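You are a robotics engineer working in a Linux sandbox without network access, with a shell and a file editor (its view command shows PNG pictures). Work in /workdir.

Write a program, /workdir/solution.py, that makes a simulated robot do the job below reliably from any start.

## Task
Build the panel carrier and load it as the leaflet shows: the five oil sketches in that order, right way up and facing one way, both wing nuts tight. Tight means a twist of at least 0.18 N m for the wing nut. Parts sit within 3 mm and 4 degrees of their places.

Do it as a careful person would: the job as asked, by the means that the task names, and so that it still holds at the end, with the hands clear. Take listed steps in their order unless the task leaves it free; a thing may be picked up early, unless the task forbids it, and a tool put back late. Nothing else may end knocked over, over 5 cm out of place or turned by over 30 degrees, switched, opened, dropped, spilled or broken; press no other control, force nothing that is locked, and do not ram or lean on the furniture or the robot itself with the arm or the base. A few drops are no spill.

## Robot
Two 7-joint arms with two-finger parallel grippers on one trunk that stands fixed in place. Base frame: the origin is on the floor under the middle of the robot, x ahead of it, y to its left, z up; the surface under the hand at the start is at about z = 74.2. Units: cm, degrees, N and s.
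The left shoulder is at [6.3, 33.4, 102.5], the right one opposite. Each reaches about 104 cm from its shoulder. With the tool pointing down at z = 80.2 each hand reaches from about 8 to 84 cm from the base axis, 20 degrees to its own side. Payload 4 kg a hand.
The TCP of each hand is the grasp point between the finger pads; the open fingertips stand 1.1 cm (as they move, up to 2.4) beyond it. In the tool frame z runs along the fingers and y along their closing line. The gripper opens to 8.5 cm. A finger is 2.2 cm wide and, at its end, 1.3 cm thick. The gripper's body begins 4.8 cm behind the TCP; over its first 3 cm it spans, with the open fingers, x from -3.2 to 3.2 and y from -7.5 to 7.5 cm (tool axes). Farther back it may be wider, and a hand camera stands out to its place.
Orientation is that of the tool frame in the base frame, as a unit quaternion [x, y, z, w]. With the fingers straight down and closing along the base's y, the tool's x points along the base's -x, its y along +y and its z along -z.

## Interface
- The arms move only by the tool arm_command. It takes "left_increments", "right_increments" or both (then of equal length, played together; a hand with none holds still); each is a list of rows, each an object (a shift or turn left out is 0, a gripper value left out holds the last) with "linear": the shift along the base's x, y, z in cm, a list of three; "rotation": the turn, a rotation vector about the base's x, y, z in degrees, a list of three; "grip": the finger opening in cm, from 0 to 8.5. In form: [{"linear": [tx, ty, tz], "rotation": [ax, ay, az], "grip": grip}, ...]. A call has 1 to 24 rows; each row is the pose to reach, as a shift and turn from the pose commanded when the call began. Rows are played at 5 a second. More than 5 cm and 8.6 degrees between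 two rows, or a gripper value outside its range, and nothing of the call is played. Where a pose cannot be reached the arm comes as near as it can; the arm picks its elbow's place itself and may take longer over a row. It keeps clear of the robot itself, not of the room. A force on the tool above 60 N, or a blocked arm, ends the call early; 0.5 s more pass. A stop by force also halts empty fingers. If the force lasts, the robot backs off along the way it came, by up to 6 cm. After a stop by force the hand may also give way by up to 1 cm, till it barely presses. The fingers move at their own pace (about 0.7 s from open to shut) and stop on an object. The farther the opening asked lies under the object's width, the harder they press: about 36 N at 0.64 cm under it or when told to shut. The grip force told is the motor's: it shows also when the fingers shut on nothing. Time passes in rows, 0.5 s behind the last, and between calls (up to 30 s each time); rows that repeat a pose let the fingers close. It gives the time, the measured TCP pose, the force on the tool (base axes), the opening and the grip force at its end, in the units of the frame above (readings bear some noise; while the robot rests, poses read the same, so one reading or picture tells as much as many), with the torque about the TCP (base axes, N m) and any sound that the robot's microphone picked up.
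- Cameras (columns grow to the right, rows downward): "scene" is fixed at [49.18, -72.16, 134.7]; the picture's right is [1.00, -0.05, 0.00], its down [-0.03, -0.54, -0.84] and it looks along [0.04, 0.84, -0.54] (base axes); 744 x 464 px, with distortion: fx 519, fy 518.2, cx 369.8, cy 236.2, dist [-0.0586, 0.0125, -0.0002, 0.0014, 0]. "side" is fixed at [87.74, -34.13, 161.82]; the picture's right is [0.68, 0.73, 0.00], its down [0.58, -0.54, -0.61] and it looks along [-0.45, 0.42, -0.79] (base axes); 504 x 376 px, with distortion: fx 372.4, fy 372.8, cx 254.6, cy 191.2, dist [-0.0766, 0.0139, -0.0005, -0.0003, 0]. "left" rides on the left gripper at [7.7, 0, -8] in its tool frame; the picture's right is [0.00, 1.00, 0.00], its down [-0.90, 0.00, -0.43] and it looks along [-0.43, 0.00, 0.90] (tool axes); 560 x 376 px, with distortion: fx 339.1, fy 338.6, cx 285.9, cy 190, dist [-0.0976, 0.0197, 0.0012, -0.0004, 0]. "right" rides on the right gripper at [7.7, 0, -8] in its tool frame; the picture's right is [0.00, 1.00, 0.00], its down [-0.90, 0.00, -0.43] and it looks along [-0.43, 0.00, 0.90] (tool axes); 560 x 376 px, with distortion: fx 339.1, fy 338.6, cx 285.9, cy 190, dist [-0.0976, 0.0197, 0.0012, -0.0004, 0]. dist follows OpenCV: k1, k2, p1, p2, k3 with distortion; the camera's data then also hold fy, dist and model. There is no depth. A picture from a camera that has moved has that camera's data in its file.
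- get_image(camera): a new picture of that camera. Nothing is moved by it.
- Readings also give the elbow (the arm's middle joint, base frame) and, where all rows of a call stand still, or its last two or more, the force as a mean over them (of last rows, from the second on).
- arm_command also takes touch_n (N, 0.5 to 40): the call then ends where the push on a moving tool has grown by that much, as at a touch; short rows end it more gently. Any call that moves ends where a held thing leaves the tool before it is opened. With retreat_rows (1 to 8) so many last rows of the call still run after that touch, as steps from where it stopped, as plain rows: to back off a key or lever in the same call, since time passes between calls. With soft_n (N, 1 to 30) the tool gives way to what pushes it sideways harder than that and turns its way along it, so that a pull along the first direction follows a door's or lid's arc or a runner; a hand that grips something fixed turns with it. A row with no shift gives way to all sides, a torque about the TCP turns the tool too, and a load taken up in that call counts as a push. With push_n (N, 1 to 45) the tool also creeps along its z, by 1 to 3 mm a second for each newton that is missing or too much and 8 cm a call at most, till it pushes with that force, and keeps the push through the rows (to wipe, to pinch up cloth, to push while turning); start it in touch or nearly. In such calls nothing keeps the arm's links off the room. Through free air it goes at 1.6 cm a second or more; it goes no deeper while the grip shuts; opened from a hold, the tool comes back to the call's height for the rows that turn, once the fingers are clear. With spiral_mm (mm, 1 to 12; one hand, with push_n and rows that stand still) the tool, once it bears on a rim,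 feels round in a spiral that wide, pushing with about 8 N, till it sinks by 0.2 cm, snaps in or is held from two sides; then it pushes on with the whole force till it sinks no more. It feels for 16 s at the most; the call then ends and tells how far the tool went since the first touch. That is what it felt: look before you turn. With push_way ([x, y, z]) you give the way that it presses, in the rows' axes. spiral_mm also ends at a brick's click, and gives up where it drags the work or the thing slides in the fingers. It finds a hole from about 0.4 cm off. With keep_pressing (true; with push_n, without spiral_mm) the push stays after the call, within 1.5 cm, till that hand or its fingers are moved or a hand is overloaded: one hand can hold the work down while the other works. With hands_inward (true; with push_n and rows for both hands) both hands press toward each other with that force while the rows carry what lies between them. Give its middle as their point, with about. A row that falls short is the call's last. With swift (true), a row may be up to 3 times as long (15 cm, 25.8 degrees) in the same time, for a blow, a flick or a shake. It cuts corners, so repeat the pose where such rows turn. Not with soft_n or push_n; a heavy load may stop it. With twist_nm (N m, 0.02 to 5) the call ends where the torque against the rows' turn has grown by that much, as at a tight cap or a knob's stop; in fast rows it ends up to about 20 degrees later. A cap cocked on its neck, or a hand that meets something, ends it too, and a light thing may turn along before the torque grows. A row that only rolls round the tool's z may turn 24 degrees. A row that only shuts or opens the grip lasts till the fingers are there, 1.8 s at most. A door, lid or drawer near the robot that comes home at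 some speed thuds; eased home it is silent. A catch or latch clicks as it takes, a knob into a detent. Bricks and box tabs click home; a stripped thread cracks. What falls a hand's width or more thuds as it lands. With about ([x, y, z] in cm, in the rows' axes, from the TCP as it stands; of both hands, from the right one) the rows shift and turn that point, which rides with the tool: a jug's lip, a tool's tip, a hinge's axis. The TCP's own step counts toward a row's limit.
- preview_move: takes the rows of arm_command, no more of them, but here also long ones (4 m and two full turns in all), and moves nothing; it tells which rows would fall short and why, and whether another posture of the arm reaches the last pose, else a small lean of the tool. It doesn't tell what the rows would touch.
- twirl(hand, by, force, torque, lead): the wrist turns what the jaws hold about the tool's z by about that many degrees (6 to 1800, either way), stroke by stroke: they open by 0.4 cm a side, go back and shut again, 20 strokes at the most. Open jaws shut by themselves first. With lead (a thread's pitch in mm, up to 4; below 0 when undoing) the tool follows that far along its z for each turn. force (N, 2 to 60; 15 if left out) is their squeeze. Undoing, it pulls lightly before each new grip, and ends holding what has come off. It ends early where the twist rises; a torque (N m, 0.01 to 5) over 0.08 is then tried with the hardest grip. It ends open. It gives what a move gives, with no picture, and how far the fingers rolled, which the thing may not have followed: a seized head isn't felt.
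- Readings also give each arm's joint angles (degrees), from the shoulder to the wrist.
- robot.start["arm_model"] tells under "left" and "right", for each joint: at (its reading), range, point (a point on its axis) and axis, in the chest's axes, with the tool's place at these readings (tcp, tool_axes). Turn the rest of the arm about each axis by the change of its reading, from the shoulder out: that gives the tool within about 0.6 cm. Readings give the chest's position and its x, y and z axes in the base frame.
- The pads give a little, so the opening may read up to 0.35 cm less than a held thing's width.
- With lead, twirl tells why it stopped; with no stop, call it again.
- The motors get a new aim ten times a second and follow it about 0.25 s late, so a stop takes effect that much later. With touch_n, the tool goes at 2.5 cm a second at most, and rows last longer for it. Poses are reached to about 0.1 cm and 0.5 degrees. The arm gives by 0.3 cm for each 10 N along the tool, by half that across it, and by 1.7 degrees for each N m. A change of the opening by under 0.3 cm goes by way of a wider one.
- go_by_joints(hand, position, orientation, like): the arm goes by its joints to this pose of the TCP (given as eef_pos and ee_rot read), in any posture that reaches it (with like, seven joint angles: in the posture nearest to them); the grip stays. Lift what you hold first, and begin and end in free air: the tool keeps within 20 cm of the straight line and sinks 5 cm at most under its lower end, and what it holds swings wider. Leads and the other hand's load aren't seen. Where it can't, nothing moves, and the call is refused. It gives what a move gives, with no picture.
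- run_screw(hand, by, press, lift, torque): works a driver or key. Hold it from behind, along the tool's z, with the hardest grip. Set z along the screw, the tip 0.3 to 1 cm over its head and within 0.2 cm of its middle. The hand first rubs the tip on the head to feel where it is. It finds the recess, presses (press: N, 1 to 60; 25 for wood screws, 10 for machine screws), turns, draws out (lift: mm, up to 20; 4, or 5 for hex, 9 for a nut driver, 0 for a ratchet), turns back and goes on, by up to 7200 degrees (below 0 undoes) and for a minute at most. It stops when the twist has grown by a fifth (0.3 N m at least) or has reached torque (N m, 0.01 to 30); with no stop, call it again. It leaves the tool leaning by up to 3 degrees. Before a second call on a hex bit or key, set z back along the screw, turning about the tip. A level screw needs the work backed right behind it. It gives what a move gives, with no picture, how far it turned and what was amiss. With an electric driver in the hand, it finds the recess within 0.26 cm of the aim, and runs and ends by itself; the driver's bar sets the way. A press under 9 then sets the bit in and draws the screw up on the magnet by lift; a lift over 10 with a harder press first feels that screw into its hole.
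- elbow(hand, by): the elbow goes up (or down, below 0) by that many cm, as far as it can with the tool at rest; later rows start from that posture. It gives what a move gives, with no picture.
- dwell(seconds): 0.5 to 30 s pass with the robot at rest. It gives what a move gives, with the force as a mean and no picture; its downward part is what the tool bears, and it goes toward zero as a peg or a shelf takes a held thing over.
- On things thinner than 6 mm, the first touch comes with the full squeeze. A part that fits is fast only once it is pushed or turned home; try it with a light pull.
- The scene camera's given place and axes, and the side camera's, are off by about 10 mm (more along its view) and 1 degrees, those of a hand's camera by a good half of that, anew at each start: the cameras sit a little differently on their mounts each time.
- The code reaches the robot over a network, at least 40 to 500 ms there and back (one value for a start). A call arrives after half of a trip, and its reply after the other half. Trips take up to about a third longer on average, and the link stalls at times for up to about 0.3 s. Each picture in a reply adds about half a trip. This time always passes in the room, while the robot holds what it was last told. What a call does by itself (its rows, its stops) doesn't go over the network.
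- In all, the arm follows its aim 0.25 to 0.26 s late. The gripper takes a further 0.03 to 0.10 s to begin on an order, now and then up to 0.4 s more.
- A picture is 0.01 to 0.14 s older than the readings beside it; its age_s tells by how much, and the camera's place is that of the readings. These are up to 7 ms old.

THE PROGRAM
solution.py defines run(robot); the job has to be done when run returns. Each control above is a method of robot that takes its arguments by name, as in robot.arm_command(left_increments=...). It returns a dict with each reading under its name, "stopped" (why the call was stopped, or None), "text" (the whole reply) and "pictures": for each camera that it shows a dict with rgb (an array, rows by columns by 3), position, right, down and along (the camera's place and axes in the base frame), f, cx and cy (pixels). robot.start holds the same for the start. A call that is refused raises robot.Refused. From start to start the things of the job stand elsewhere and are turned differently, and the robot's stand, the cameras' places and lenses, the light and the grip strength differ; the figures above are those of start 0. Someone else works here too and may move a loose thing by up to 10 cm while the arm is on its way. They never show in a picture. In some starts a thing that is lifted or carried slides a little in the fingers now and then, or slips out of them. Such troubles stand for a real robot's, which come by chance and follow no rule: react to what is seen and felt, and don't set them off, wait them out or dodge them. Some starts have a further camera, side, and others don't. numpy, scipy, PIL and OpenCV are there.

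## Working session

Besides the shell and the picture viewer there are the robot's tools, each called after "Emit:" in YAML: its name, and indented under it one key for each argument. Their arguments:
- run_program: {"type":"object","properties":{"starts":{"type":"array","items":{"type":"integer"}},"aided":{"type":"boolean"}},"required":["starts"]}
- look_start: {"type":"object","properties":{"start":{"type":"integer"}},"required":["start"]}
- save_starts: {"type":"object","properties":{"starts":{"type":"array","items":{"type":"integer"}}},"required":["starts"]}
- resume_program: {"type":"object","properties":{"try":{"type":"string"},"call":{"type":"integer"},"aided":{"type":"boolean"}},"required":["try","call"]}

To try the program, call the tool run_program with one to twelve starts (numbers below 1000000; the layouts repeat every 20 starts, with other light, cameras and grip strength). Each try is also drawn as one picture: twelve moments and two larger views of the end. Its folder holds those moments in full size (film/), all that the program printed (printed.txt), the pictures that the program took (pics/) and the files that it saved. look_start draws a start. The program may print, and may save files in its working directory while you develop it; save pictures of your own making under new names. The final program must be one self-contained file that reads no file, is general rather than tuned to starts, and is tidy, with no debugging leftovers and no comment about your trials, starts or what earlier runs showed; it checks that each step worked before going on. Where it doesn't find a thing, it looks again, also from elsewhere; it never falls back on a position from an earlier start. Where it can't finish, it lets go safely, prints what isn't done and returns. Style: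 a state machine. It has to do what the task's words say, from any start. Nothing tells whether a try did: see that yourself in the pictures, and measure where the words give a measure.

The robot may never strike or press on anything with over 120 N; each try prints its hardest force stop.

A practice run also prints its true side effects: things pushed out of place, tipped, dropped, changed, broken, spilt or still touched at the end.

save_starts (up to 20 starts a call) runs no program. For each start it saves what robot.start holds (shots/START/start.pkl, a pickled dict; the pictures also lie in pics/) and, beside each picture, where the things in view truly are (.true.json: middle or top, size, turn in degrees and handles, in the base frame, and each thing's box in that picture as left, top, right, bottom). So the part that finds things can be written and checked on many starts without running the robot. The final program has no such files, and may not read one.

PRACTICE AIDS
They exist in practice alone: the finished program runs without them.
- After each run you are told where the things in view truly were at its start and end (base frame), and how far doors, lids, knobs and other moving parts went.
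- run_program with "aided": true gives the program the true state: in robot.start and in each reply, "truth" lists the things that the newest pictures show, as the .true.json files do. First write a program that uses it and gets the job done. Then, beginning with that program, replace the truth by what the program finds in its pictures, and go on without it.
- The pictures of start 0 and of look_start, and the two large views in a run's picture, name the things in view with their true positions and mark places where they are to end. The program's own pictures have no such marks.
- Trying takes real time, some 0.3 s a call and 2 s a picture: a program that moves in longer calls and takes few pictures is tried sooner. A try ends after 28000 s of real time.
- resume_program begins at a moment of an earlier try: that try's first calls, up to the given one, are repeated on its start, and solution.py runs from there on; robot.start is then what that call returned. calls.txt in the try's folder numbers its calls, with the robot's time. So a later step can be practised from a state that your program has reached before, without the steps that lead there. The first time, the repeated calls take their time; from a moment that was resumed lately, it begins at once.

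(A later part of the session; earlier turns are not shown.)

```bash
cd /workdir; cat src/f_plan.py
```

```text
# ---------------------------------------------------------------- choosing a hand and a grasp

STROKE_START, LIFT, BACK_OFF = 280.0, 8.0, 6.0


class Grip:
    """One way to hold a kind of part.

    width: between the pads; opening: to come down with; grasps: tool poses in the part's frame, each with a cost;
    looks: level shifts of the tool, in its own axes, that show the seat well.
    """

    def __init__(self, width, opening, grasps, looks=((-4, 0), (0, 0))):
        self.width, self.opening, self.looks = width, opening, looks
        self.grasps = [(tips @ pose(-fingertip(width) * UP), cost) for tips, cost in grasps]
        pads = [np.vstack(ends) for ends in zip(fingers(opening)[::3], fingers(width)[::3])]
        self.hand_shape = Shape(pads + hand_solids(opening), spacing=0.7)


def from_above(tips, middle, pitches=(0,), yaws=(0, 180)):
    """Poses of the fingertips over a part's centre of mass.

    tips: their least height over its foot; middle: the height at which the pads bear; pitches, yaws: turns of the
    hand about its closing line and about the vertical, the best pitch first.
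    """
    for pitch, yaw in itertools.product(pitches, yaws):
        tool = pointing_down(middle * UP, yaw, pitch)
        yield tool @ pose((middle - tips - 1.1 * abs(tool[2, 0])) / -tool[2, 2] * UP), abs(pitch - pitches[0]) / 5


def from_aside(point, yaw, pitches, beyond, aside=0.0, mirrors=(np.eye(4),)):
    """Poses of the fingertips a length beyond and beside a point of a part, and beyond its mirror images."""
    for pitch, mirror, half, roll in itertools.product(pitches, mirrors, *[(np.eye(4), HALF_TURN)] * 2):
        yield mirror @ half @ pointing_down(point, yaw, pitch) @ pose((aside, 0, beyond)) @ roll, 6.0


def off_centre(grasps, shifts):
    return [(pose((shift, 0, 0)) @ tips, cost + abs(shift)) for tips, cost in grasps for shift in shifts]


# The first grip of each kind is the usual one for fitting; the others serve to fetch a part from an awkward place.
GRIPS = {
    BOARD: [Grip(2.4, 4.2, from_above(7.4, 9.1, (0, 15, -10)), looks=((-7, 0), (0, 0))),
            Grip(2.4, 4.2, from_above(7.4, 9.1, (30, -25))),
            Grip(2.4, 4.2, from_aside((-3.7, 0, 9.0), 0, (30, 45, 60), 1.5, mirrors=(np.eye(4), FLIP)))],
    SKETCH: [Grip(0.4, 2.2, from_above(6.6, 8.3, (5, 15, 25, -12)), looks=((-5, 4), (-2, 0))),
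             Grip(0.4, 1.8, off_centre(from_above(7.5, 8.8, (5, 20, -12, -25)), (0, -2.5, 2.5, -4, 4, -5.2, 5.2)),
                  looks=((-5, 4), (-2, 0)))],
    HANDLE: [Grip(0.9, 3.0, from_above(1.9, GRIP_Z, (-15, -25, 0)), looks=((-2, 4), (0, 0))),
             Grip(0.9, 3.0, from_above(2.4, GRIP_Z, (20, 35, -35))),
             Grip(0.9, 2.4, from_aside((4.5, 0, 2.5), 90, (60, -60, 88, -88), 0.45))],
    NUT: [Grip(0.4, 2.2, from_above(1.15, 1.7)),
          Grip(0.4, 2.2, from_above(1.1, 1.7, (15, -15, 30, -30))),
          Grip(3.72, 5.2, from_above(0.3, 1.58, (0, 15, -15, 30, -30, 45, -45), yaws=(90, 270))),
          Grip(0.4, 4.2, from_above(1.1, 1.7, (15, -15, 30, -30), yaws=(35, 145, 215, 325))),
          Grip(3.72, 5.2, from_aside((0, 0, 1.58), 90, (70, 88, 94), 0.22, 0.7)),
          Grip(3.72, 5.2, from_aside((0, 0, 1.58), 90, (45, 60, 75, 88), 0.55, 0.68, [pose(turn=a * UP) for a in (-17, 17)])),
          Grip(3.72, 5.2, from_aside((0, 0, 1.58), 90, (0, 20, 40, 60, 80, 110, 125, 150, 170), 0.15))],
}


def strain(hand, tool):
    """How ill a pose suits an arm; infinite where the arm cannot take it."""
    stretch, twist = hand.stretch(tool), abs(hand.twist(tool) - 180)
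    if not LEAST_REACH < stretch < FULL_REACH or twist > 162 or apply(tool, -WRIST_BACK * UP)[0] < 15:
        return math.inf
    bend, roll = hand.wrist_angles(tool)
    if bend > 112 or roll > 165:
        return math.inf
    return max(0, stretch - 62) ** 2 / 25 + max(0, 38 - stretch) ** 2 / 25 + (twist / 130) ** 4


def cramp(scene, hand_shape, tools, *left_out, least=0.2):
    """How little room a hand has at some poses; infinite where it has less than the least."""
    room = math.inf
    for tool in tools:
        room = min(room, scene.room(hand_shape, tool, *left_out))
        if room < least:
            return math.inf
    return 30 * max(0.0, 1.0 - room)


def corridor(tool, slanting):
    """Poses on the way to a tool pose: straight down to it, or down and then along its axis."""
    if not slanting:
        return [lifted(tool, height) for height in (0, 3, 6, 10)]
    return [lifted(tool @ pose(-back * UP), height) for back, height in ((0, 0), (3, 0), (BACK_OFF, 0), (BACK_OFF, 7))]


class Transfer:
    """Taking a part with a hand and a grasp (a pose in the part's frame) to a seat in a host's frame."""

    def __init__(self, part, hand, grip, grasp, host, seat):
        self.part, self.hand, self.grip, self.grasp, self.host, self.seat = part, hand, grip, grasp, host, seat
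        self.cost, self.failures, self.full_overlap = 0.0, 0, self.overlap()

    @property
    def fitting(self):
        return self.host.shape is BASE

    @property
    def slanting(self):
        """Whether the hand comes along its own axis, and not straight down."""
        return self.part.astray or not self.fitting

    @property
    def entry(self):
        """How far over its seat the part first meets what guides it."""
        if not self.fitting:
            return STAND.high[2] - SLOT_Z if self.part.colour else 0.0
        return (HOUSING_Z + BOARD_TOP if self.part.colour else ROD_TOP) - self.seat[2, 3]

    def take(self, back=0.0):
        """The tool's pose for taking the part, a length back on its way there."""
        tool = self.part.pose @ self.grasp
        return tool @ pose(-back * UP) if self.slanting else lifted(tool, back)

    def put(self, height=0.0):
        """The tool's pose with the part in its seat, raised by a height."""
        return lifted(self.host.pose @ self.seat @ self.grasp, height)

    def held_pose(self):
        return self.hand.tool @ inverse(self.grasp)

    def misfit(self):
        """The held part's pose in the frame of its seat."""
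        return inverse(self.host.pose @ self.seat) @ self.held_pose()

    def pads(self):
        """The point between the pads, in the part's frame."""
        return apply(self.grasp, (0, 0, 1.0))

    def slid(self, drop, angle):
        """The grasp after the part has slid down by a length and turned between the pads, about its y axis."""
        return pose(self.pads() + drop * UP, (0, -angle, 0)) @ pose(-self.pads()) @ self.grasp

    def leading_end(self):
        """The end of the part (1 or -1 along its x) that lies under the camera."""
        return np.sign(apply(self.grasp, CAMERA_MOUNT[:3, 3])[0])

    def overlap(self):
        """How far the fingers reach down over the part's top."""
        tips = apply(self.grasp, [(x, 0, fingertip(self.grip.width)) for x in (-1.1, 1.1)])
        return self.part.shape.high[2] - tips[:, 2].min()

    def take_cost(self, scene):
        hand, tool, shape = self.hand, self.take(), self.grip.hand_shape
        cost = max(strain(hand, lifted(tool, height)) for height in (0, LIFT))
        if self.slanting:
            cost = max(cost, strain(hand, self.take(BACK_OFF)))
        if cost == math.inf or apply(tool, shape.corners)[:, 2].min() < scene.table_z - 0.1:
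            return math.inf
        cost += 15 * sum(np.abs(tool - failed).max() < 0.25 for failed in scene.failed_takes)
        return cost + cramp(scene, shape, corridor(tool, self.slanting), self.part, least=0 if self.part.astray else 0.2)

    def put_strain(self):
        cost = strain(self.hand, self.put(self.entry + 0.8))
        if not self.fitting:
            cost = max(cost, strain(self.hand, corridor(self.put(), True)[-1]))
        elif self.part.shape is NUT:
            cost += abs(self.hand.twist(self.put()) - STROKE_START) / 10
        return cost

    def put_cost(self, scene):
        cost = self.put_strain()
        if cost == math.inf:
            return cost
        tools = corridor(self.put(), not self.fitting)
        return cost + cramp(scene, self.grip.hand_shape, tools, self.part, *scene.parts_of(self.host))


def plan(scene, hands, part, seats):
    """The easiest transfer of a part to one of some seats in the carrier, or None."""
    options = []
    for hand, grip in itertools.product(hands, GRIPS[part.shape][:2 if part.colour and part.astray else 1]):
        for grasp, cost in grip.grasps:
            best = min((Transfer(part, hand, grip, grasp, scene.base, seat) for seat in seats), key=Transfer.put_strain)
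            best.cost = cost + best.take_cost(scene)
            if best.cost < math.inf:
                best.cost += best.put_cost(scene)
            options.append(best)
    return cheapest(options)


def cheapest(options):
    return min((option for option in options if option and option.cost < math.inf), key=lambda option: option.cost,
               default=None)


def next_parts(scene):
    """The parts of the leaflet's first step that is not done."""
    steps = [scene.boards, *([scene.sketches[colour]] for colour in scene.order), [scene.handle], scene.nuts]
    return next(filter(None, ([part for part in step if part not in scene.carrier] for step in steps)), [])


def free_seats(scene, part):
    """The places in the carrier that are open to a part, each as a list of poses that are equally right."""
    if part.shape is BOARD:
        seats = [[upright((side * (ROD_X + BORE_Y), 0, HOUSING_Z), side * 90)] for side in (-1, 1)]
    elif part.shape is NUT:
        seats = [[upright((side * ROD_X, 0, NUT_SEAT_Z), yaw) for yaw in range(0, 360, 10)] for side in (-1, 1)]
    elif part.shape is HANDLE:
        seats = [[upright((0, 0, HOUSING_Z + BOARD_TOP), yaw) for yaw in (0, 180)]]
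    else:
        seats = [[pose((0, (2 - scene.order.index(part.colour)) * GROOVE_PITCH, DECK_Z))]]
    filled = [other.pose for other in scene.carrier if other.shape is part.shape]
    return [poses for poses in seats if all(distance(scene.base.pose @ poses[0], place) > 1 for place in filled)]


def plan_fitting(scene, hands, parts):
    """The transfer of one of these like parts into the carrier that leaves the other one easy too, or None."""
    pairings = [[plan(scene, hands, part, seats) for part, seats in zip(parts, order)]
                for order in itertools.permutations(free_seats(scene, parts[0]))]
    return cheapest(min(pairings, key=lambda pairing: sum(option.cost if option else 1000 for option in pairing)))


# ---------------------------------------------------------------- getting a part out of an awkward place

def footing(shape, grip, grasp):
    """How a part so held is set down on a spot, or None.

    It is set upright, or tipped so little that it rights itself. A nut that cannot be is left to fall on its side.
    """
    start = FLIP if shape is BOARD and grasp[2, 3] < shape.middle[2] else np.eye(4)
    back = -(start @ grasp)[:3, 2]
    for tip in [*range(0, 1 if shape is BOARD else 31, 2), *range(120, 151 if shape is NUT else 0, 10)]:
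        place = pose(turn=tip * unit(np.cross(back, UP))) @ start
        place = lifted(place, -apply(place, shape.corners)[:, 2].min())
        if abs(angle_between(back, UP) - tip) < 69 and apply(place @ grasp, grip.hand_shape.corners)[:, 2].min() > -0.1:
            return place
    return None


def fetchings(scene, hands, part):
    """The ways to take a part and to set it down, as transfers whose seat is their footing."""
    for grip in GRIPS[part.shape]:
        for hand, (grasp, cost) in itertools.product(hands, grip.grasps):
            option = Transfer(part, hand, grip, grasp, scene.table, np.eye(4))
            option.cost = cost + option.take_cost(scene)
            option.seat = footing(part.shape, grip, grasp) if option.cost < math.inf else None
            if option.seat is not None:
                option.cost += 0 if stands(part.shape, option.seat, 45) else 20
                yield option


def is_handy(scene, hands, part, place):
    """Whether a part that rests at a place could with ease be fitted or, if it does not stand there, be stood up."""
    with scene.supposing(part, right_way_up(part.shape, place), astray=not stands(part.shape, place)):
        if not part.astray:
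            options = [plan_fitting(scene, hands, [part])]
        elif part.colour:
            options = [plan_prop(scene, hands, part)]
        else:
            options = itertools.chain([plan_hoist(scene, hands, part)], fetchings(scene, hands, part))
        return any(option and option.cost < 9 for option in options)


def free_spots(scene, part):
    """Upright poses on the table with room round the part, the nearest first."""
    terrain = Terrain(scene, part)
    roomy = (terrain.room > part.shape.radius + 2) & (terrain.inset > part.shape.radius + 3)
    points = terrain.plan.points(scene.table_z)[::4, ::4][roomy[::4, ::4]]
    for point in sorted(points, key=lambda point: np.linalg.norm(point - part.middle)):
        for yaw in range(0, 360, 30):
            yield upright(point, yaw)


def plan_relay(scene, hands, part):
    """A transfer of the part to a spot on the table where it is handy, or None."""
    ways = sorted(fetchings(scene, hands, part), key=lambda way: way.cost)[:6]
    for spot in itertools.islice(free_spots(scene, part), 1500 if ways else 0):
        relays = [Transfer(part, way.hand, way.grip, way.grasp, scene.table, spot @ way.seat) for way in ways]
        for relay, way in zip(relays, ways):
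            relay.cost = way.cost + relay.put_cost(scene)
        relay = cheapest(relays)
        if relay and relay.cost < ways[0].cost + 12:
            if is_handy(scene, hands, part, settled(part.shape, relay.seat, scene.table_z)):
                return relay
    return None


SHUT_HAND = Shape(hand_solids(0.0), spacing=0.7)
NIP, NIP_LEAN, SWIVEL, ARMS_APART = np.array([0.0, 9.0, 1.5]), 15.0, 65.0, 22.0


def crowding(hands, tools):
    """How near to each other the arms are at two tool poses; infinite where they are too near."""
    first, second = (hand.limb(tool) for hand, tool in zip(hands, tools))
    gap = cKDTree(first).query(second)[0].min()
    return max(0.0, ARMS_APART + 3 - gap) * 2 if gap > ARMS_APART else math.inf


class Hoist:
    """Standing a flat board up: a corner of each hand's shut fingers nips a side of it near one end, so lightly that
    the board swivels between them, and they swing that end up over the other. At the last they turn with it.

    hinge: on the table, with x along the edge that stays there and y along the board; tilt: the hands' about that x.
    """

    def __init__(self, scene, hands, board, hinge, tilt):
        self.board, self.hinge, self.tilt = board, hinge, tilt
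        self.goal = right_way_up(BOARD, hinge @ pose(turn=(90, 0, 0)) @ inverse(hinge) @ board.pose)
        self.cost, self.grasps = 0.0 if scene.room(BOARD, self.goal, board) > 0.5 else math.inf, []
        for hand in hands:
            if self.cost < math.inf:
                cost, grasp = self._easiest_grasp(scene, hand)
                self.cost += cost
                self.grasps.append(grasp)
        for nip in self.nips(3):
            if self.cost < math.inf:
                self.cost += crowding(hands, [nip @ grasp for grasp in self.grasps])

    def outward(self, hand):
        return self.hinge[:3, 0] * np.sign(self.hinge[1, 0]) * hand.side

    def nips(self, count):
        """The poses of the point between the nips, on an arc that closes in a little to keep the foot on the table."""
        return [self.hinge @ pose(apply(pose(turn=(angle, 0, 0)), NIP - (0, 0.4 * angle / 90, 0)),
                                  (self.tilt + max(0, angle - SWIVEL), 0, 0)) for angle in np.linspace(0, 90, count)]

    def _easiest_grasp(self, scene, hand):
        side, nips, options = np.sign(self.outward(hand) @ self.hinge[:3, 0]), self.nips(4), []
        for yaw in range(45, 360, 90):
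            tool = pose(turn=(0, side * NIP_LEAN, 0)) @ pointing_down((0, 0, 0), yaw)
            tips = apply(tool, np.vstack(fingers(0)[::3]))
            grasp = pose((side * BOARD.high[0], 0, 0) - tips[np.argmin(side * tips[:, 0])]) @ tool
            if apply(nips[0] @ grasp, SHUT_HAND.corners)[:, 2].min() > scene.table_z + 0.1:
                overhang = max(0.0, 3 - (side * apply(grasp, SHUT_HAND.corners)[:, 0]).min())
                options.append((2 * overhang + np.mean([strain(hand, nip @ grasp) for nip in nips]), grasp))
        for cost, grasp in sorted((option for option in options if option[0] < math.inf), key=lambda option: option[0]):
            tools = [pose(self.outward(hand)) @ nip @ grasp for nip in nips]
            cost += cramp(scene, SHUT_HAND, tools + [lifted(tools[0], 6)], self.board)
            if cost < math.inf:
                return cost, grasp
        return math.inf, None


def plan_hoist(scene, hands, board):
    """The easiest hoist of a board that lies flat on the table, across the robot's front. Else None."""
    if board.shape is not BOARD or board.middle[2] > scene.table_z + BOARD.high[1] + 0.15 or abs(board.pose[1, 0]) < 0.5:
        return None
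    hinges = [scene.level(pose(board.middle) @ upright((0, 0, 0), yaw_of(board.pose) + yaw)) @ pose((0, -BOARD_TOP / 2, 0))
              for yaw in (0, 180)]
    return cheapest(Hoist(scene, hands, board, hinge, tilt) for hinge in hinges for tilt in (-28, -12, 4, 18))


STEEP, PAST_UPRIGHT, PUSH_LEAN, CATCH_LEAN, WITHDRAWAL = 76.0, 95.0, 9.5, -32.0, 16.0


class Prop:
    """Standing a flat sketch up into a hand: the helper's shut fingers stop its foot, while one fingertip pushes on its
    top edge and swings that up. Let go just past the upright, the sketch falls against the other finger.

    hinge: on the table in the middle of the foot, with y along the sketch; transfer: what follows once it is held.
    """

    def __init__(self, scene, transfer, helper, hinge):
        self.transfer, self.helper, self.hinge, self.stop = transfer, helper, hinge, None
        sketch, hand = transfer.part, transfer.hand
        self.standing = hinge @ pose((0, 2 * SKETCH.high[1], 0), (90, 0, 0)) @ inverse(hinge) @ sketch.pose
        tools = [self.tool(angle) for angle in (0, STEEP / 2, STEEP, PAST_UPRIGHT)] + [self.standing @ transfer.grasp]
        self.cost = max(strain(hand, tool) for tool in tools) + transfer.put_strain()
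        if self.cost < math.inf:
            self.cost += cramp(scene, transfer.grip.hand_shape, tools + [lifted(tools[0], 6)], sketch)
        if self.cost < math.inf:
            cost, self.stop = self._easiest_stop(scene, tools[:3])
            self.cost += cost

    def along(self, angle):
        """The way from the sketch's foot to its top, when it is raised by an angle."""
        return (self.hinge @ pose(turn=(angle, 0, 0)))[:3, 1]

    def tool(self, angle):
        """The pushing hand's pose, when the sketch is raised by an angle."""
        opening, lean = self.transfer.grip.opening, np.interp(angle, (STEEP, PAST_UPRIGHT), (PUSH_LEAN, CATCH_LEAN))
        edge = SKETCH.high[1] * self.along(90 - angle) + SKETCH_TOP * self.along(angle)
        facing = pose(turn=turn_of(inverse(self.hinge) @ self.standing @ self.transfer.grasp))
        return pose(edge) @ self.hinge @ pose(turn=(-lean, 0, 0)) @ pose((0, -opening / 2, fingertip(opening))) @ facing

    def _easiest_stop(self, scene, tools):
        """The helper leans along the foot, a little behind it, with its camera turned away."""
        hands, options = (self.transfer.hand, self.helper), [(math.inf, None)]
        for side, behind in itertools.product((-1, 1), (18, 32)):
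            stop = pose(turn=-side * behind * UP) @ pose(turn=(0, side * 45, 0)) @ pointing_down((0, 0, 0), 90)
            tips = apply(stop, np.vstack(fingers(0)[::3]))
            stop = self.hinge @ pose((0, -0.5, 0) - tips[np.argmin(tips[:, 2] - 0.1 * tips[:, 1])]) @ stop
            stops = [stop, lifted(stop, 6), stop @ pose(-WITHDRAWAL * UP)]
            cost = max(strain(self.helper, stop) for stop in stops) + (behind - 18) / 7
            if cost < math.inf:
                cost += max(crowding(hands, (tool, stop)) for tool in tools)
            shape, helper = self.transfer.grip.hand_shape, Thing('helper', SHUT_HAND, stop)
            if cost < math.inf and min(gap_between(shape, tool, helper) for tool in tools) > 2:
                options.append((cost + cramp(scene, SHUT_HAND, stops, self.transfer.part), stop))
        return min(options, key=lambda option: option[0])


def plan_prop(scene, hands, sketch):
    """The easiest way to prop up a sketch that lies flat on the table. Else None."""
    if not sketch.colour or sketch.middle[2] > scene.table_z + 0.35:
        return None
    hinge = upright((*sketch.pose[:2, 3], scene.table_z), yaw_of(sketch.pose @ pose(turn=(0, -90, 0))) - 90)
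    transfers = [(Transfer(sketch, hand, GRIPS[SKETCH][0], tips @ pose(-fingertip(0.4) * UP), scene.base, seat), helper)
                 for hand, helper in itertools.permutations(hands) for tips, _ in from_above(6.6, 8.3)
                 for seat in free_seats(scene, sketch)[0]]
    return cheapest(Prop(scene, transfer, helper, hinge) for transfer, helper in transfers)


class Drag:
    """Sliding a part over the table under a hand's fingertips. tools: where they touch it, and their way from there."""

    def __init__(self, part, hand, opening, tools, goal):
        self.part, self.hand, self.opening, self.tools, self.goal = part, hand, opening, tools, goal


def pressings(scene, hands, part, opening):
    """The ways to set a hand's fingertips on top of a part, as (hand, tool), the easiest first."""
    plan = Plan(part.middle[:2] - 3, part.middle[:2] + 3.1, 0.25)
    tops = relief(part.shape.at(part.pose), plan.xy, 0)[1]
    best = np.unravel_index(np.argmax(tops - 0.3 * np.linalg.norm(plan.xy - part.middle[:2], axis=2)), tops.shape)
    shape, options = Shape(hand_solids(opening), spacing=0.7), []
    for hand, yaw, pitch in itertools.product(hands, range(0, 360, 30), (0, 20, -20, -35)):
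        tool = pointing_down((*plan.xy[best], tops[best]), yaw, pitch) @ pose(-fingertip(opening) * UP)
        slope = abs(tool[:3, 1] @ part.pose[:3, 1]) if opening else 0
        cost = max(strain(hand, lifted(tool, height)) for height in (0, LIFT)) + abs(pitch) / 5 + 20 * slope
        if cost < math.inf:
            options.append((cost + cramp(scene, shape, corridor(tool, False), part), hand, tool))
    return [(hand, tool) for cost, hand, tool in sorted(options, key=lambda option: option[0]) if cost < math.inf]


def plan_drag(scene, hands, part):
    """A drag of the part, by the freest way, to a place where it can be taken or stood up. Else None."""
    opening = 7.5 if part.shape in (BOARD, SKETCH) else 0.0
    terrain, start, flat = Terrain(scene, part), part.middle, settled(part.shape, part.pose, scene.table_z)
    if part.shape is NUT and tilt_of(flat) > 170:
        flat = settled(NUT, flat @ turned(np.eye(4), NUT.middle, (60, 0, 0)), scene.table_z)
    sink = apply(flat, part.shape.middle)[2] - start[2]
    ways = pressings(scene, hands, part, opening)
    for hand, tool in ways[:2] + [way for way in ways if way[0] is not ways[0][0]][:1]:
        toll = sum(terrain.depth(terrain.blocked(solids, start)) for solids in (
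            part.shape.at(flat), part.shape.at(part.pose), [apply(tool, solid) for solid in hand_solids(opening)]))
        wrists = terrain.plan.points(start[2]) + (apply(tool, -WRIST_BACK * UP) - start - hand.shoulder)
        stretch = np.linalg.norm(wrists, axis=2)
        toll += np.maximum(5 - terrain.inset, 0) + np.maximum(np.maximum(stretch - EASY_REACH, NEAR_REACH - stretch), 0)
        roomy = (terrain.room > part.shape.radius + 2) & (terrain.inset > part.shape.radius + 2) & (toll == 0)
        for route in itertools.islice(terrain.routes(start, 1 + 20 * toll, roomy), 40):
            for turn in (0, 20, -20, 40, -40, 60, -60, 80, -80):
                goal, end = (turned(pose((*route[-1], 0)) @ place, (*(start[:2] + route[-1]), 0), turn * UP)
                             for place in (flat, lifted(tool, sink)))
                if strain(hand, end) > 6 or abs(hand.twist(tool) + turn - hand.twist(end)) > 90:
                    continue
                if np.linalg.norm(route[-1]) + abs(turn) / 10 > 2 and is_handy(scene, hands, part, goal):
                    tools = [pose((*shift, 0)) @ tool for shift in route]
                    # The part follows a turn only while it slides, so it is also led round in small circles.
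                    tools += [pose((math.sin(angle * np.pi / 10), 1 - math.cos(angle * np.pi / 10), 0))
                              @ turned(tools[-1], apply(goal, part.shape.middle), angle * UP)
                              for angle in np.linspace(0, turn, 1 + 6 * abs(turn) // 20)]
                    return Drag(part, hand, opening, tools, goal)
    return None
```

```bash
cd /workdir; cat src/g_job.py
```

```text
# ---------------------------------------------------------------- the job

ORDER = ('purple', 'blue', 'green', 'yellow', 'red')
# (point on the table, twist, pitch, distance) for the left hand; the right one takes the mirror image.
SURVEY = [((54, 14), 40, -3, 47), ((44, 30), 100, -25, 44), ((46, 14), 140, 5, 32), ((50, 16), 180, -25, 45),
          ((44, 26), 220, 0, 32), ((46, 6), 260, -25, 44), ((52, 24), 320, -10, 36)]
PARKED = np.array([32.0, 55.0, 110.0])
# Sketches and the handle go in one end first; ENDS is how far their ends lie from their middle.
ENDS = {SKETCH: 7.5, HANDLE: ROD_X}
SWING = 0.26
FINGER_END = 2.1
SOCKET, SOCKET_TIPS, SOCKET_LAG = 1.2, 1.45, 21.0
TIGHT = 0.26
MOST_SETBACKS, MOST_RESCUES = 10, 10


class Setback(Exception):
    """A step did not work out. thing: what has to be looked for again; again: the state to go on with at once."""

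    def __init__(self, reason, thing=None, again=None):
        super().__init__(reason)
        self.thing, self.again = thing, again


class Job:
    """The state machine: each state is a method that returns the name of the next one."""

    def __init__(self, robot):
        self.robot = robot
        self.hands = [Hand(robot, name) for name in ('right', 'left')]
        self.scene = Scene(74.2)
        self.scene.order = ORDER
        self.hand, self.holder, self.transfer = self.hands[0], None, None
        self.tight, self.strokes = [], 0
        self.missing, self.manoeuvre = None, None
        self.setbacks = self.rescues = self.surveys = 0

    def run(self, state='survey'):
        while state:
            try:
                state = getattr(self, state)()
            except (Setback, self.robot.Refused) as trouble:
                print(f'{state}: {trouble}')
                self.note('SETBACK', state, trouble)
                self.missing = getattr(trouble, 'thing', None)
                self.setbacks += 1
                after = {'give_up': 'finish', 'finish': None}
                onward = getattr(trouble, 'again', None) or 'recover'
                state = after.get(state, onward if self.setbacks <= MOST_SETBACKS else 'give_up')

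    # ------------------------------------------------------------ moving about

    @property
    def held(self):
        """The part in the hand that is in use, as a list of one or none."""
        return [self.transfer.part] if self.hand is self.holder else []

    def other(self, hand):
        return self.hands[hand is self.hands[0]]

    def use(self, hand):
        """Gets the other hand out of this one's way."""
        self.park(self.other(hand))
        self.hand = hand

    def park(self, hand):
        position = PARKED * (1, hand.side, 1)
        if np.linalg.norm(hand.tool[:3, 3] - position) > 3:
            self.hand = hand
            self.travel(pointing_down(position, hand.bearing(position) + np.clip(hand.wrist, 90, 270)))

    def load(self):
        """The held part's solids, in the tool's frame."""
        return [apply(inverse(self.transfer.grasp), solid) for part in self.held for solid in part.shape.solids]

    def overhead(self, tool):
        """The pose over this one at which the hand and its load clear everything on the table."""
        scene, corners = self.scene, np.vstack(hand_solids(self.hand.opening) + self.load())
        tops = [apply(thing.pose, thing.shape.corners)[:, 2].max() for thing in scene.others(scene.leaflet, *self.held)]
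        level = max(tops + [scene.table_z + ROD_TOP]) + 2.0 + sum(6.0 if part.astray else 2.0 for part in self.held)
        for _ in range(2):
            tool = self.hand.within_reach(lifted(tool, max(0.0, level - apply(tool, corners)[:, 2].min())))
        return tool

    def go(self, target, **options):
        self.expect_arrival(self.hand.move(target, **options))

    def expect_arrival(self, stopped):
        self.expect_held()
        if stopped:
            raise Setback(f'a move was stopped: {stopped}')

    def gripping(self):
        return -0.3 < self.transfer.hand.opening - self.transfer.grip.width < 0.2

    def expect_held(self):
        if self.held and not self.gripping():
            self.note('LOST', self.transfer.held_pose(), self.hand.opening, self.hand.reading['stopped'])
            part = self.transfer.part
            part.pose, part.astray = self.transfer.held_pose(), True
            raise Setback(f'the {part.name} left the fingers', part)

    def rise(self):
        top = self.overhead(self.hand.tool)
        if top[2, 3] > self.hand.tool[2, 3] + 0.2:
            self.go(top, rest=0)

    def travel(self, target, grip=None):
        """Goes up, across and, feeling for anything in the way, down to a pose."""
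        self.rise()
        self.hand.unwind(165 if self.held else 140)
        top = self.overhead(target)
        high_enough = top[2, 3] < target[2, 3] + 0.2
        stopped = self.hand.move(top, grip=grip, rest=2 if high_enough else 0)
        if stopped == FELL_SHORT:
            self.rise()
            self.hand.unwind(140)
            stopped = self.hand.move(top, grip=grip, rest=2)
        self.expect_arrival(stopped)
        if not high_enough:
            self.go(target, step=1.0, rest=2, touch_n=8)

    # ------------------------------------------------------------ looking

    def look_from(self, target, twist, pitch, span):
        hand = self.hand
        self.travel(self.overhead(hand.viewpoint(target, hand.bearing(target) + twist, pitch, span)))
        return self.view()

    def look_round(self, target):
        """Pictures of a place from four sides, each as slanting as the arm allows."""
        hand, views = self.hand, []
        for twist in sorted((55, 135, 225, 305), reverse=bool(hand.wrist > 180)):
            pitches = [pitch for pitch in (8, 0, -8, -16)
                       if strain(hand, hand.viewpoint(target, hand.bearing(target) + twist, pitch, 36)) < 4]
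            views.append(self.look_from(target, twist, max(pitches, default=-20), 36))
        return views

    def view(self):
        """A picture by the hand in use, in which its load is known to hide things."""
        view = self.hand.view()
        if self.held:
            self.follow_slide(view)
        view.fingers = Solids(view.fingers.solids + self.load())
        return view

    def doubts(self, fit, allowance):
        """Whether the pictures bear a fit out too little. After a setback and its wider look, less is asked."""
        return fit.support < LEAST_SUPPORT - allowance - 0.04 * min(self.setbacks, 3)

    def see_loose(self, part, views):
        fit = (self.scene.fit_resting if part.astray else self.scene.fit_loose)(part, part.pose, views)
        self.note('loose', part.name, inverse(part.pose) @ fit.pose, fit.support, fit.cross_support)
        if self.doubts(fit, 0.1 if part.astray else 0.02):
            raise Setback(f'the {part.name} is not where it was', part)
        part.pose = fit.pose

    def see_carrier(self, views):
        scene = self.scene
        fit = scene.fit_carrier(scene.base.pose, views, *self.held)
        self.note('carrier', inverse(scene.base.pose) @ fit.pose, fit.support, fit.cross_support)
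        if self.doubts(fit, 0.1):
            raise Setback('the carrier is not where it was', scene.base)
        scene.move_carrier(fit.pose)

    def fit_held(self, view, freedom, reach, slide=np.eye(4), **options):
        """Fits the held part, which may have moved about the point between the pads."""
        transfer = self.transfer
        pads = transfer.pads()
        guess = transfer.held_pose() @ pose(pads) @ slide @ pose(-pads)
        return fit_edges(alone(transfer.part.shape), guess, [view], freedom, reach=reach, pivot=pads, **options)

    def measure_held(self):
        """Measures where along its length the part is held."""
        transfer = self.transfer
        fit = self.fit_held(self.hand.view(), (0.1, 0.1, 0.01, 0.1, 0.05, 0.1), 9, colour=transfer.part.colour)
        change = inverse(transfer.held_pose()) @ fit.pose
        self.note('held', change, fit.support, fit.cross_support)
        transfer.grasp = pose((-change[0, 3], 0, 0)) @ transfer.grasp

    def follow_slide(self, view):
        """Sees how far the part has slid down in the fingers. A sketch shows edge on, so its slide has to be felt."""
        transfer, part = self.transfer, self.transfer.part
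        if part.colour:
            return
        freedom = (0.01, 0.01, 0.3, 1.0 if part.shape is HANDLE else 0.03, 0.05, 0.03)
        deepest = transfer.overlap() - 0.3
        drops = [0.0, *np.arange(0.35, deepest, 0.35), *np.arange(-0.35, transfer.overlap() - transfer.full_overlap, -0.35)]
        fits = [self.fit_held(view, freedom, 6, pose(-drop * UP)) for drop in drops]
        fit = max(fits, key=lambda fit: fit.support + fit.cross_support / 2 + 0.05 * (fit is fits[0]))
        drop = transfer.held_pose()[2, 3] - fit.pose[2, 3]
        self.note('slide', inverse(transfer.held_pose()) @ fit.pose, fit.support, fit.cross_support)
        if fit.support < 0.25:
            raise Setback(f'the {part.name} has moved in the fingers', again='put_back')
        transfer.grasp = inverse(fit.pose if abs(drop) > 0.2 else lifted(fit.pose, drop)) @ self.hand.tool

    # ------------------------------------------------------------ states: finding things

    def survey(self):
        """Looks over the whole table with both hands, each time from slightly different places."""
        scene, views, heights = self.scene, [], []
        offset = apply(upright((0, 0, 0), 140 * self.surveys), (5 * (self.surveys > 0), 0, 0))
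        self.surveys += 1
        for hand in self.hands:
            self.use(hand)
            stops = [((x, y * hand.side, scene.table_z) + offset, 180 + hand.side * (twist - 180), pitch, span)
                     for (x, y), twist, pitch, span in SURVEY]
            stops.sort(key=lambda stop: stop[1], reverse=bool(hand.wrist > 180))
            own = [self.look_from(*stop) for stop in stops]
            views += own
            if not hand.eye.calibrated:
                result = calibrate(hand.eye, own, scene.table_z)
                self.note('calibration', hand.name, result, hand.eye.softness)
                if not result:
                    raise Setback(f'the {hand.name} camera saw too little of the table')
                heights.append(result[0])
                hand.eye.calibrated = True
        if heights:
            scene.table_z = float(np.mean(heights))
        scene.outline = table_outline(views, scene.table_z)
        if not scene.search_carrier(views):
            raise Setback('the base was not found')
        scene.search_loose([thing for thing in scene.loose() if not thing.astray], views)
        self.note('found', *[(t.name, t.pose) for t in scene.things])
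        sketches = [thing for thing in scene.others() if thing.colour]
        for thing in scene.loose():
            if thing.pose is None and thing.colour and sketches:
                thing.pose, thing.lost = sketches[0].pose, True
            elif thing.pose is None or thing.lost:
                if thing is scene.leaflet or not scene.find(thing, views, TABLE):
                    raise Setback(f'the {thing.name} was not found')
                thing.lost = True
        return 'choose'

    def search(self):
        """Looks round the place where the missing thing was last seen, also at what it may have knocked."""
        scene, thing = self.scene, self.missing
        centre = np.r_[thing.middle[:2], scene.table_z + 4]
        region = centre[:2] - 25, centre[:2] + 25
        if thing is scene.base:
            if not scene.search_carrier(self.look_round(centre), region, *self.held):
                raise Setback('the carrier was not found nearby', thing if self.held else None)
            return 'carry' if self.held else 'choose'
        self.use(min(self.hands, key=lambda hand: np.linalg.norm(hand.shoulder - centre)))
        views = self.look_round(centre)
        scene.review(views, centre)
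        if not scene.find(thing, views, region):
            raise Setback(f'the {thing.name} was not found nearby', again='survey')
        thing.lost = thing.astray and np.linalg.norm(thing.middle[:2] - centre[:2]) > 9
        self.note('search', thing.name, thing.pose, thing.middle, 'astray' * thing.astray, 'far' * bool(thing.lost))
        return 'choose'

    # ------------------------------------------------------------ states: fitting a part

    def choose(self):
        scene = self.scene
        if any(nut in scene.carrier and nut not in self.tight for nut in scene.nuts):
            return 'straddle'
        self.missing = next((thing for thing in scene.loose() if thing.lost), None)
        if self.missing:
            return 'search'
        parts = next_parts(scene)
        if not parts:
            return 'finish'
        if parts[0].colour == ORDER[0]:
            self.choose_front()
        fallen = [part for part in parts if part.astray and not part.colour]
        in_the_way = any(gap_between(part.shape, part.pose, other) < 0.3 for part in fallen for other in scene.carrier)
        ready = [part for part in parts if part not in fallen and not in_the_way]
        self.transfer = plan_fitting(scene, self.hands, ready) if ready else None
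        return 'pick' if self.transfer else 'rescue'

    def choose_front(self):
        """Either long side of the empty carrier can be its front; takes the one that is easier to load."""
        scene = self.scene
        fronts = [scene.base.pose, scene.base.pose @ HALF_TURN]
        costs = []
        for scene.base.pose in fronts:
            plans = [plan_fitting(scene, self.hands, [sketch]) for sketch in scene.sketches.values()]
            costs.append(sum(option.cost if option else 1000 for option in plans))
        scene.base.pose = fronts[np.argmin(costs)]

    def pick(self):
        transfer = self.transfer
        hand, part, grip = transfer.hand, transfer.part, transfer.grip
        self.note('transfer', part.name, hand.name, part.pose, transfer.seat, transfer.grasp, transfer.cost)
        self.use(hand)
        over = BACK_OFF if transfer.slanting else transfer.overlap() + 1.5
        in_stand = part.colour and not part.astray
        before = pose(part.pose[:3, :3] @ (0, -9 if in_stand else 0, 0))
        self.travel(hand.within_reach(before @ lifted(transfer.take(over), 7)), grip.opening)
        views = [self.view()]
        self.see_loose(part, views)
        self.note('facing', part.colour and self.scene.facing(part, part.pose, views))
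        if in_stand and self.scene.facing(part, part.pose, views) < 0:
            part.pose = part.pose @ HALF_TURN
            raise Setback(f'the {part.name} faces the other way', again='choose')
        self.travel(transfer.take(over))
        views.append(self.view())
        self.see_loose(part, views[1:])
        self.see_loose(part, views)
        self.go(transfer.take(over - 0.8), rest=0)
        return self.take_hold(over)
< truncated lines 306-475 >
...  raise Setback(f'the {transfer.part.name} did not go home')

    def release(self):
        scene, transfer = self.scene, self.transfer
        part = transfer.part
        self.hand.set_grip(0.9 if part.colour else transfer.grip.opening)
        self.holder = None
        part.pose, part.lost = right_way_up(part.shape, transfer.host.pose @ transfer.seat), not transfer.fitting
        if not transfer.fitting:
            self.go(self.hand.tool @ pose(-BACK_OFF * UP), step=1.0)
            return 'choose'
        scene.carrier.append(part)
        self.go(lifted(self.hand.tool, transfer.overlap() + 3), step=1.0, rest=2)
        return 'check'

    def check(self):
        """Sees that the part sits in its seat."""
        scene, part = self.scene, self.transfer.part
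        for twist in (None, 130, 230):
            views = [self.look_from(part.pose[:3, 3], twist, -15, 36) if twist else self.view()]
            fit = fit_edges(alone(part.shape), part.pose, views, IN_CARRIER, scene.others(part), colour=part.colour)
            self.note('check', part.name, inverse(part.pose) @ fit.pose, fit.support, fit.cross_support)
            if fit.support > LEAST_SUPPORT:
                self.setbacks = self.rescues = 0
                self.see_carrier(views)
                return 'choose'
        scene.carrier.remove(part)
        part.astray = True
        raise Setback(f'the {part.name} is not in its seat', part)

    # ------------------------------------------------------------ states: parts that cannot be fitted from where they are

    def rescue(self):
        """Finds a way to get a fallen or ill-placed part to stand where it can be fitted from."""
        scene, hands = self.scene, self.hands
        part = max(next_parts(scene), key=lambda part: (part.astray, part.middle[2]))
        self.rescues += 1
        if self.rescues > MOST_RESCUES:
            return 'give_up'
        self.transfer = None if part.colour else plan_relay(scene, hands, part)
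        if not self.transfer or self.transfer.cost > 35:
            for state, planner in (('hoist', plan_hoist), ('prop', plan_prop), ('drag', plan_drag)):
                self.manoeuvre = planner(scene, hands, part)
                if self.manoeuvre:
                    return state
        if not self.transfer:
            raise Setback(f'no way was found to get at the {part.name}', part)
        return 'pick'

    def set_down(self):
        """Stands the part on its spot outside the carrier."""
        transfer = self.transfer
        self.travel(transfer.put(transfer.entry + 5))
        self.lower(transfer.misfit()[2, 3] + 1.5, 0.25, 3)
        if transfer.part.colour and not transfer.part.astray:
            self.feel_round(6, 3)
        return 'release'

    def drag(self):
        """Slides the part over the table under the fingertips."""
        drag = self.manoeuvre
        hand, part, first = drag.hand, drag.part, drag.tools[0]
        self.note('drag', part.name, hand.name, first, drag.tools[-1], len(drag.tools))
        self.use(hand)
        self.travel(lifted(first, 3), drag.opening)
        if not hand.move(lifted(first, -0.8), step=0.3, touch_n=3):
            raise Setback(f'the fingers did not meet the {part.name}', part)
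        tools = [first] * 4 + drag.tools
        for k in range(0, len(tools), ROWS_PER_CALL):
            level = hand.tool[2, 3] - first[2, 3]
            poses = [lifted(tool, level) for tool in tools[k:k + ROWS_PER_CALL]]
            stopped = hand.play(poses + poses[-1:], push_n=4 if part.shape is NUT else 8, push_way=[0, 0, -1])
            self.note('dragged', stopped, hand.tool, hand.force)
            if stopped not in (None, FELL_SHORT):
                break
        part.pose, part.lost, part.astray = drag.goal, True, True
        hand.shift(3 * UP, step=1.0)
        return 'choose'

    def hoist(self):
        """Nips a flat board between both hands and swings it upright."""
        hoist = self.manoeuvre
        board, nips = hoist.board, hoist.nips(19)
        self.note('hoist', hoist.hinge, hoist.tilt, hoist.cost, *[nips[0] @ grasp for grasp in hoist.grasps])
        self.use(self.hands[0])
        board.lost = True
        for self.hand, grasp in zip(self.hands, hoist.grasps):
            tool = pose(0.8 * hoist.outward(self.hand)) @ nips[0] @ grasp
            self.travel(lifted(tool, 3), 0)
            self.go(tool, step=0.5, touch_n=4)
        for poses in (nips[:1] * 14, nips[1:10], nips[10:] + nips[-1:] * 3):
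            if self.squeeze(poses) or any(hand.force @ hoist.outward(hand) < 1 for hand in self.hands):
                break
        else:
            board.pose = hoist.goal
        for self.hand in self.hands:
            self.hand.shift(1.2 * hoist.outward(self.hand), step=0.4)
        self.park(self.hands[0])
        self.hand = self.hands[1]
        return 'choose'

    def squeeze(self, poses):
        """Takes the point between the nips through some poses, with both hands pressing inward. Returns why it was stopped."""
        right = self.hands[0].tool
        nips = [hand.tool @ inverse(grasp) for hand, grasp in zip(self.hands, self.manoeuvre.grasps)]
        here = pose((nips[1] - nips[0])[:3, 3] / 2) @ nips[0]
        rows = increments(here, poses)
        reading = self.robot.arm_command(left_increments=rows, right_increments=rows, push_n=3.2, hands_inward=True,
                                         about=(here - right)[:3, 3].tolist())
        for hand in self.hands:
            hand.reading = reading
        self.note('squeeze', reading['stopped'], *[(inverse(poses[-1]) @ hand.tool @ inverse(grasp), hand.force) for hand, grasp in zip(self.hands, self.manoeuvre.grasps)])
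        return reading['stopped']

    def prop(self):
        """Swings a flat sketch up over its foot, and takes it."""
        prop = self.manoeuvre
        transfer = self.transfer = prop.transfer
        hand, helper, sketch = transfer.hand, prop.helper, transfer.part
        self.note('prop', hand.name, prop.hinge, prop.cost, prop.tool(0), prop.stop)
        self.use(helper)
        for self.hand, tool, opening in ((helper, prop.stop, 0), (hand, pose(0.6 * prop.along(0)) @ prop.tool(0), transfer.grip.opening)):
            self.travel(lifted(tool, 3), opening)
            self.go(lifted(tool, 0.6), step=0.5, touch_n=4)
            self.hand.move(lifted(tool, -0.5), step=0.08, touch_n=1.5)
            self.note('down', self.hand.reading['stopped'], inverse(prop.hinge) @ pose((self.hand.tool - tool)[:3, 3]) @ prop.hinge, self.hand.force)
        raised = self.swing(0, 0) and self.swing(0, STEEP / 2) and self.swing(STEEP / 2, STEEP)
        helper.shift(-1.2 * prop.along(0), step=0.4, rest=0)
        helper.move(helper.tool @ pose(-WITHDRAWAL * UP), step=2)
        if not (raised and self.swing(STEEP, PAST_UPRIGHT)):
            self.park(hand)
            self.hand = helper
            raise Setback(f'the {sketch.name} did not come up', sketch)
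        sketch.pose = pose((hand.tool - prop.tool(PAST_UPRIGHT))[:3, 3] * (1, 1, 0)) @ prop.standing
        hand.shift(0.25 * UP, rest=4)
        tips = apply(hand.tool, fingertip(hand.opening) * UP)
        hand.shift((sketch.pose[:3, 3] - tips) * (1, 1, 0), step=0.25)
        return self.take_hold(BACK_OFF)

    def swing(self, start, end):
        """Pushes the sketch against the helper while raising it from one angle to another. Returns whether it stayed on."""
        prop, hand = self.manoeuvre, self.hand
        offset = pose((hand.tool - prop.tool(start))[:3, 3])
        poses = [offset @ prop.tool(angle) for angle in np.linspace(start, end, 23)[1:]]
        hand.play(poses + poses[-1:] * 2, push_n=4, push_way=(-prop.along((start + end) / 2)).tolist(), keep_pressing=True)
        self.note('swing', end, hand.reading['stopped'], (hand.tool - prop.tool(end))[:3, 3] @ prop.hinge[:3, :3], hand.force @ prop.hinge[:3, :3])
        return hand.force @ prop.along(end) > 1.5 and np.linalg.norm((hand.tool - prop.tool(end))[:3, 3]) < 1.8

    # ------------------------------------------------------------ states: the wing nuts

    def start_nut(self):
        """Gives the nut its first half turn on the rod, and tries it with a light pull."""
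        scene, transfer, hand = self.scene, self.transfer, self.hand
        self.line_up()
        if self.lower(1.1, 0.12, 2) < transfer.entry - 0.6:
            raise Setback('the nut missed the rod', scene.base)
        if self.setbacks:
            self.feel_round(5, 2)
        axis = pose(transfer.held_pose()[:3, 3])
        hand.play([axis @ upright((0, 0, 0), -8 * k) @ inverse(axis) @ hand.tool for k in range(1, 24)],
                  push_n=4, push_way=[0, 0, -1])
        self.note('turned', hand.reading['stopped'], transfer.misfit(), hand.force, hand.torque)
        held = hand.shift((0, 0, 0.8), step=0.1, touch_n=2.5)
        self.note('pull', held, transfer.misfit(), hand.force)
        if not (held and self.gripping()):
            raise Setback('the nut did not take the thread')
        transfer.part.pose = scene.base.pose @ transfer.seat @ upright((0, 0, transfer.entry - 0.15), yaw_of(transfer.misfit()))
        scene.carrier.append(transfer.part)
        self.holder = None
        self.setbacks = self.rescues = self.strokes = 0
        hand.set_grip(transfer.grip.opening)
        return 'straddle'

    def loose_nut(self):
        return next(nut for nut in self.scene.nuts if nut in self.scene.carrier and nut not in self.tight)

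    def socket_pose(self, nut, height=0.0, turn=0.0):
        """The tool's pose with the fingers on both sides of the wings, and room in the wrist for a stroke."""
        tool = lifted(nut.pose, height + SOCKET_TIPS + fingertip(SOCKET)) @ pointing_down((0, 0, 0), turn)
        return tool if 160 < self.hand.twist(tool) <= 340 else tool @ HALF_TURN

    def straddle(self):
        """Looks at the carrier and brings the open fingers down over the nut's wings."""
        hand, nut = self.transfer.hand, self.loose_nut()
        self.use(hand)
        if distance(hand.tool, nut.pose) > 1:
            self.travel(self.socket_pose(nut, 1.5), 2.4)
        else:
            self.go(lifted(hand.tool, 1.6), grip=2.4, rest=0)
            self.go(self.socket_pose(nut, 1.5), rest=2)
        self.see_carrier([self.view()])
        for turn in (0, 60, -60):
            self.go(self.socket_pose(nut, 1.4, turn))
            if not hand.move(self.socket_pose(nut, 0, turn), step=0.35, touch_n=3):
                hand.set_grip(SOCKET)
                return 'stroke'
            self.go(lifted(hand.tool, 1.0), rest=0)
        raise Setback('the fingers did not get over the wings', self.scene.base)

    def stroke(self):
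        """Turns the nut by half a turn, or until it resists."""
        hand, nut = self.hand, self.loose_nut()
        end = max(hand.twist(hand.tool) - 180 - SOCKET_LAG, 40)
        while (left := hand.twist(hand.tool) - end) > 5:
            stopped = hand.roll(-left, 20 if self.strokes < 7 else 9, twist_nm=0.12)
            self.note('stroke', self.strokes, stopped, inverse(nut.pose) @ hand.tool, hand.force, hand.torque, hand.opening)
            if (stopped or abs(hand.torque[2]) > 0.1) and self.tighten():
                self.tight.append(nut)
                break
        self.strokes += 1
        sunk = min(THREAD_PITCH / 2, nut.pose[2, 3] - self.scene.table_z - NUT_SEAT_Z)
        nut.pose = upright(nut.pose[:3, 3] - sunk * UP, lean_and_yaw(hand.tool)[1] + SOCKET_LAG)
        if nut in self.tight:
            self.go(hand.tool, grip=2.4)
            self.go(lifted(hand.tool, 3), step=1.0)
            self.setbacks = 0
            return 'choose'
        if self.strokes > 40:
            raise Setback('the nut does not come tight')
        if self.strokes % 4 == 0:
            return 'straddle'
        hand.roll(SOCKET_LAG / 3, 8)
        self.go(lifted(hand.tool, 1.4), rest=0)
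        hand.roll(hand.twist(self.socket_pose(nut)) - hand.twist(hand.tool), 22)
        self.go(self.socket_pose(nut, 1.3), rest=0)
        return 'straddle' if hand.move(self.socket_pose(nut), step=0.35, touch_n=3) else 'stroke'

    def tighten(self):
        """Turns on in small steps while the nut resists. Returns whether the twist reached the mark twice."""
        hand, twists = self.hand, []
        while hand.twist(hand.tool) > 15:
            step = 1.5 if twists and twists[-1] > TIGHT else 4
            hand.play([hand.tool @ upright((0, 0, 0), step)] * 3)
            twists.append(abs(hand.torque[2]))
            self.note('step', hand.twist(hand.tool), hand.force, hand.torque, hand.opening)
            if len(twists) > 1 and (min(twists[-2:]) > TIGHT or max(twists[-2:]) < 0.08):
                return twists[-1] > TIGHT
        return False

    # ------------------------------------------------------------ states: trouble, and the end

    def back_out(self):
        """Lifts the hand clear: with its part if it still holds one, else with the fingers open."""
        transfer = self.transfer
        if self.holder and self.gripping():
            self.use(self.holder)
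            if transfer.misfit()[2, 3] < transfer.entry + 1 and distance(transfer.held_pose(), transfer.put()) < 4:
                self.hand.shift((0, 0, transfer.entry + 1 - transfer.misfit()[2, 3]), step=0.5, touch_n=12)
        else:
            self.holder = None
            if transfer and self.hand.opening < transfer.grip.opening:
                self.hand.set_grip(transfer.grip.opening)
        self.rise()

    def recover(self):
        """Backs out of whatever went wrong, and has the scene or the held part looked at again."""
        self.back_out()
        if self.missing:
            self.missing.lost = self.missing is not self.scene.base
            return 'search'
        if not self.held:
            return 'survey'
        self.transfer.failures += 1
        return 'carry' if self.transfer.fitting and self.transfer.failures < 3 else 'put_back'

    def put_back(self):
        """Returns the held part to where it was taken, so that it can be gripped afresh."""
        self.back_out()
        if not self.held:
            return 'survey'
        self.transfer.host, self.transfer.seat = self.scene.table, self.transfer.part.pose
        return 'set_down'

    def give_up(self):
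        if self.put_back() == 'set_down':
            self.set_down()
            self.release()
        return 'finish'

    def finish(self):
        scene = self.scene
        undone = [f'{part.name} not fitted' for part in scene.sought if part not in scene.carrier + [scene.leaflet]]
        undone += ['nut not tight' for nut in scene.nuts if nut in scene.carrier and nut not in self.tight]
        print('Not done: ' + ', '.join(undone) if undone else 'The carrier is built and loaded, and both nuts are tight.')
        for hand in sorted(self.hands, key=lambda hand: hand is not self.hand):
            self.park(hand)


def run(robot):
    Job(robot).run()
```

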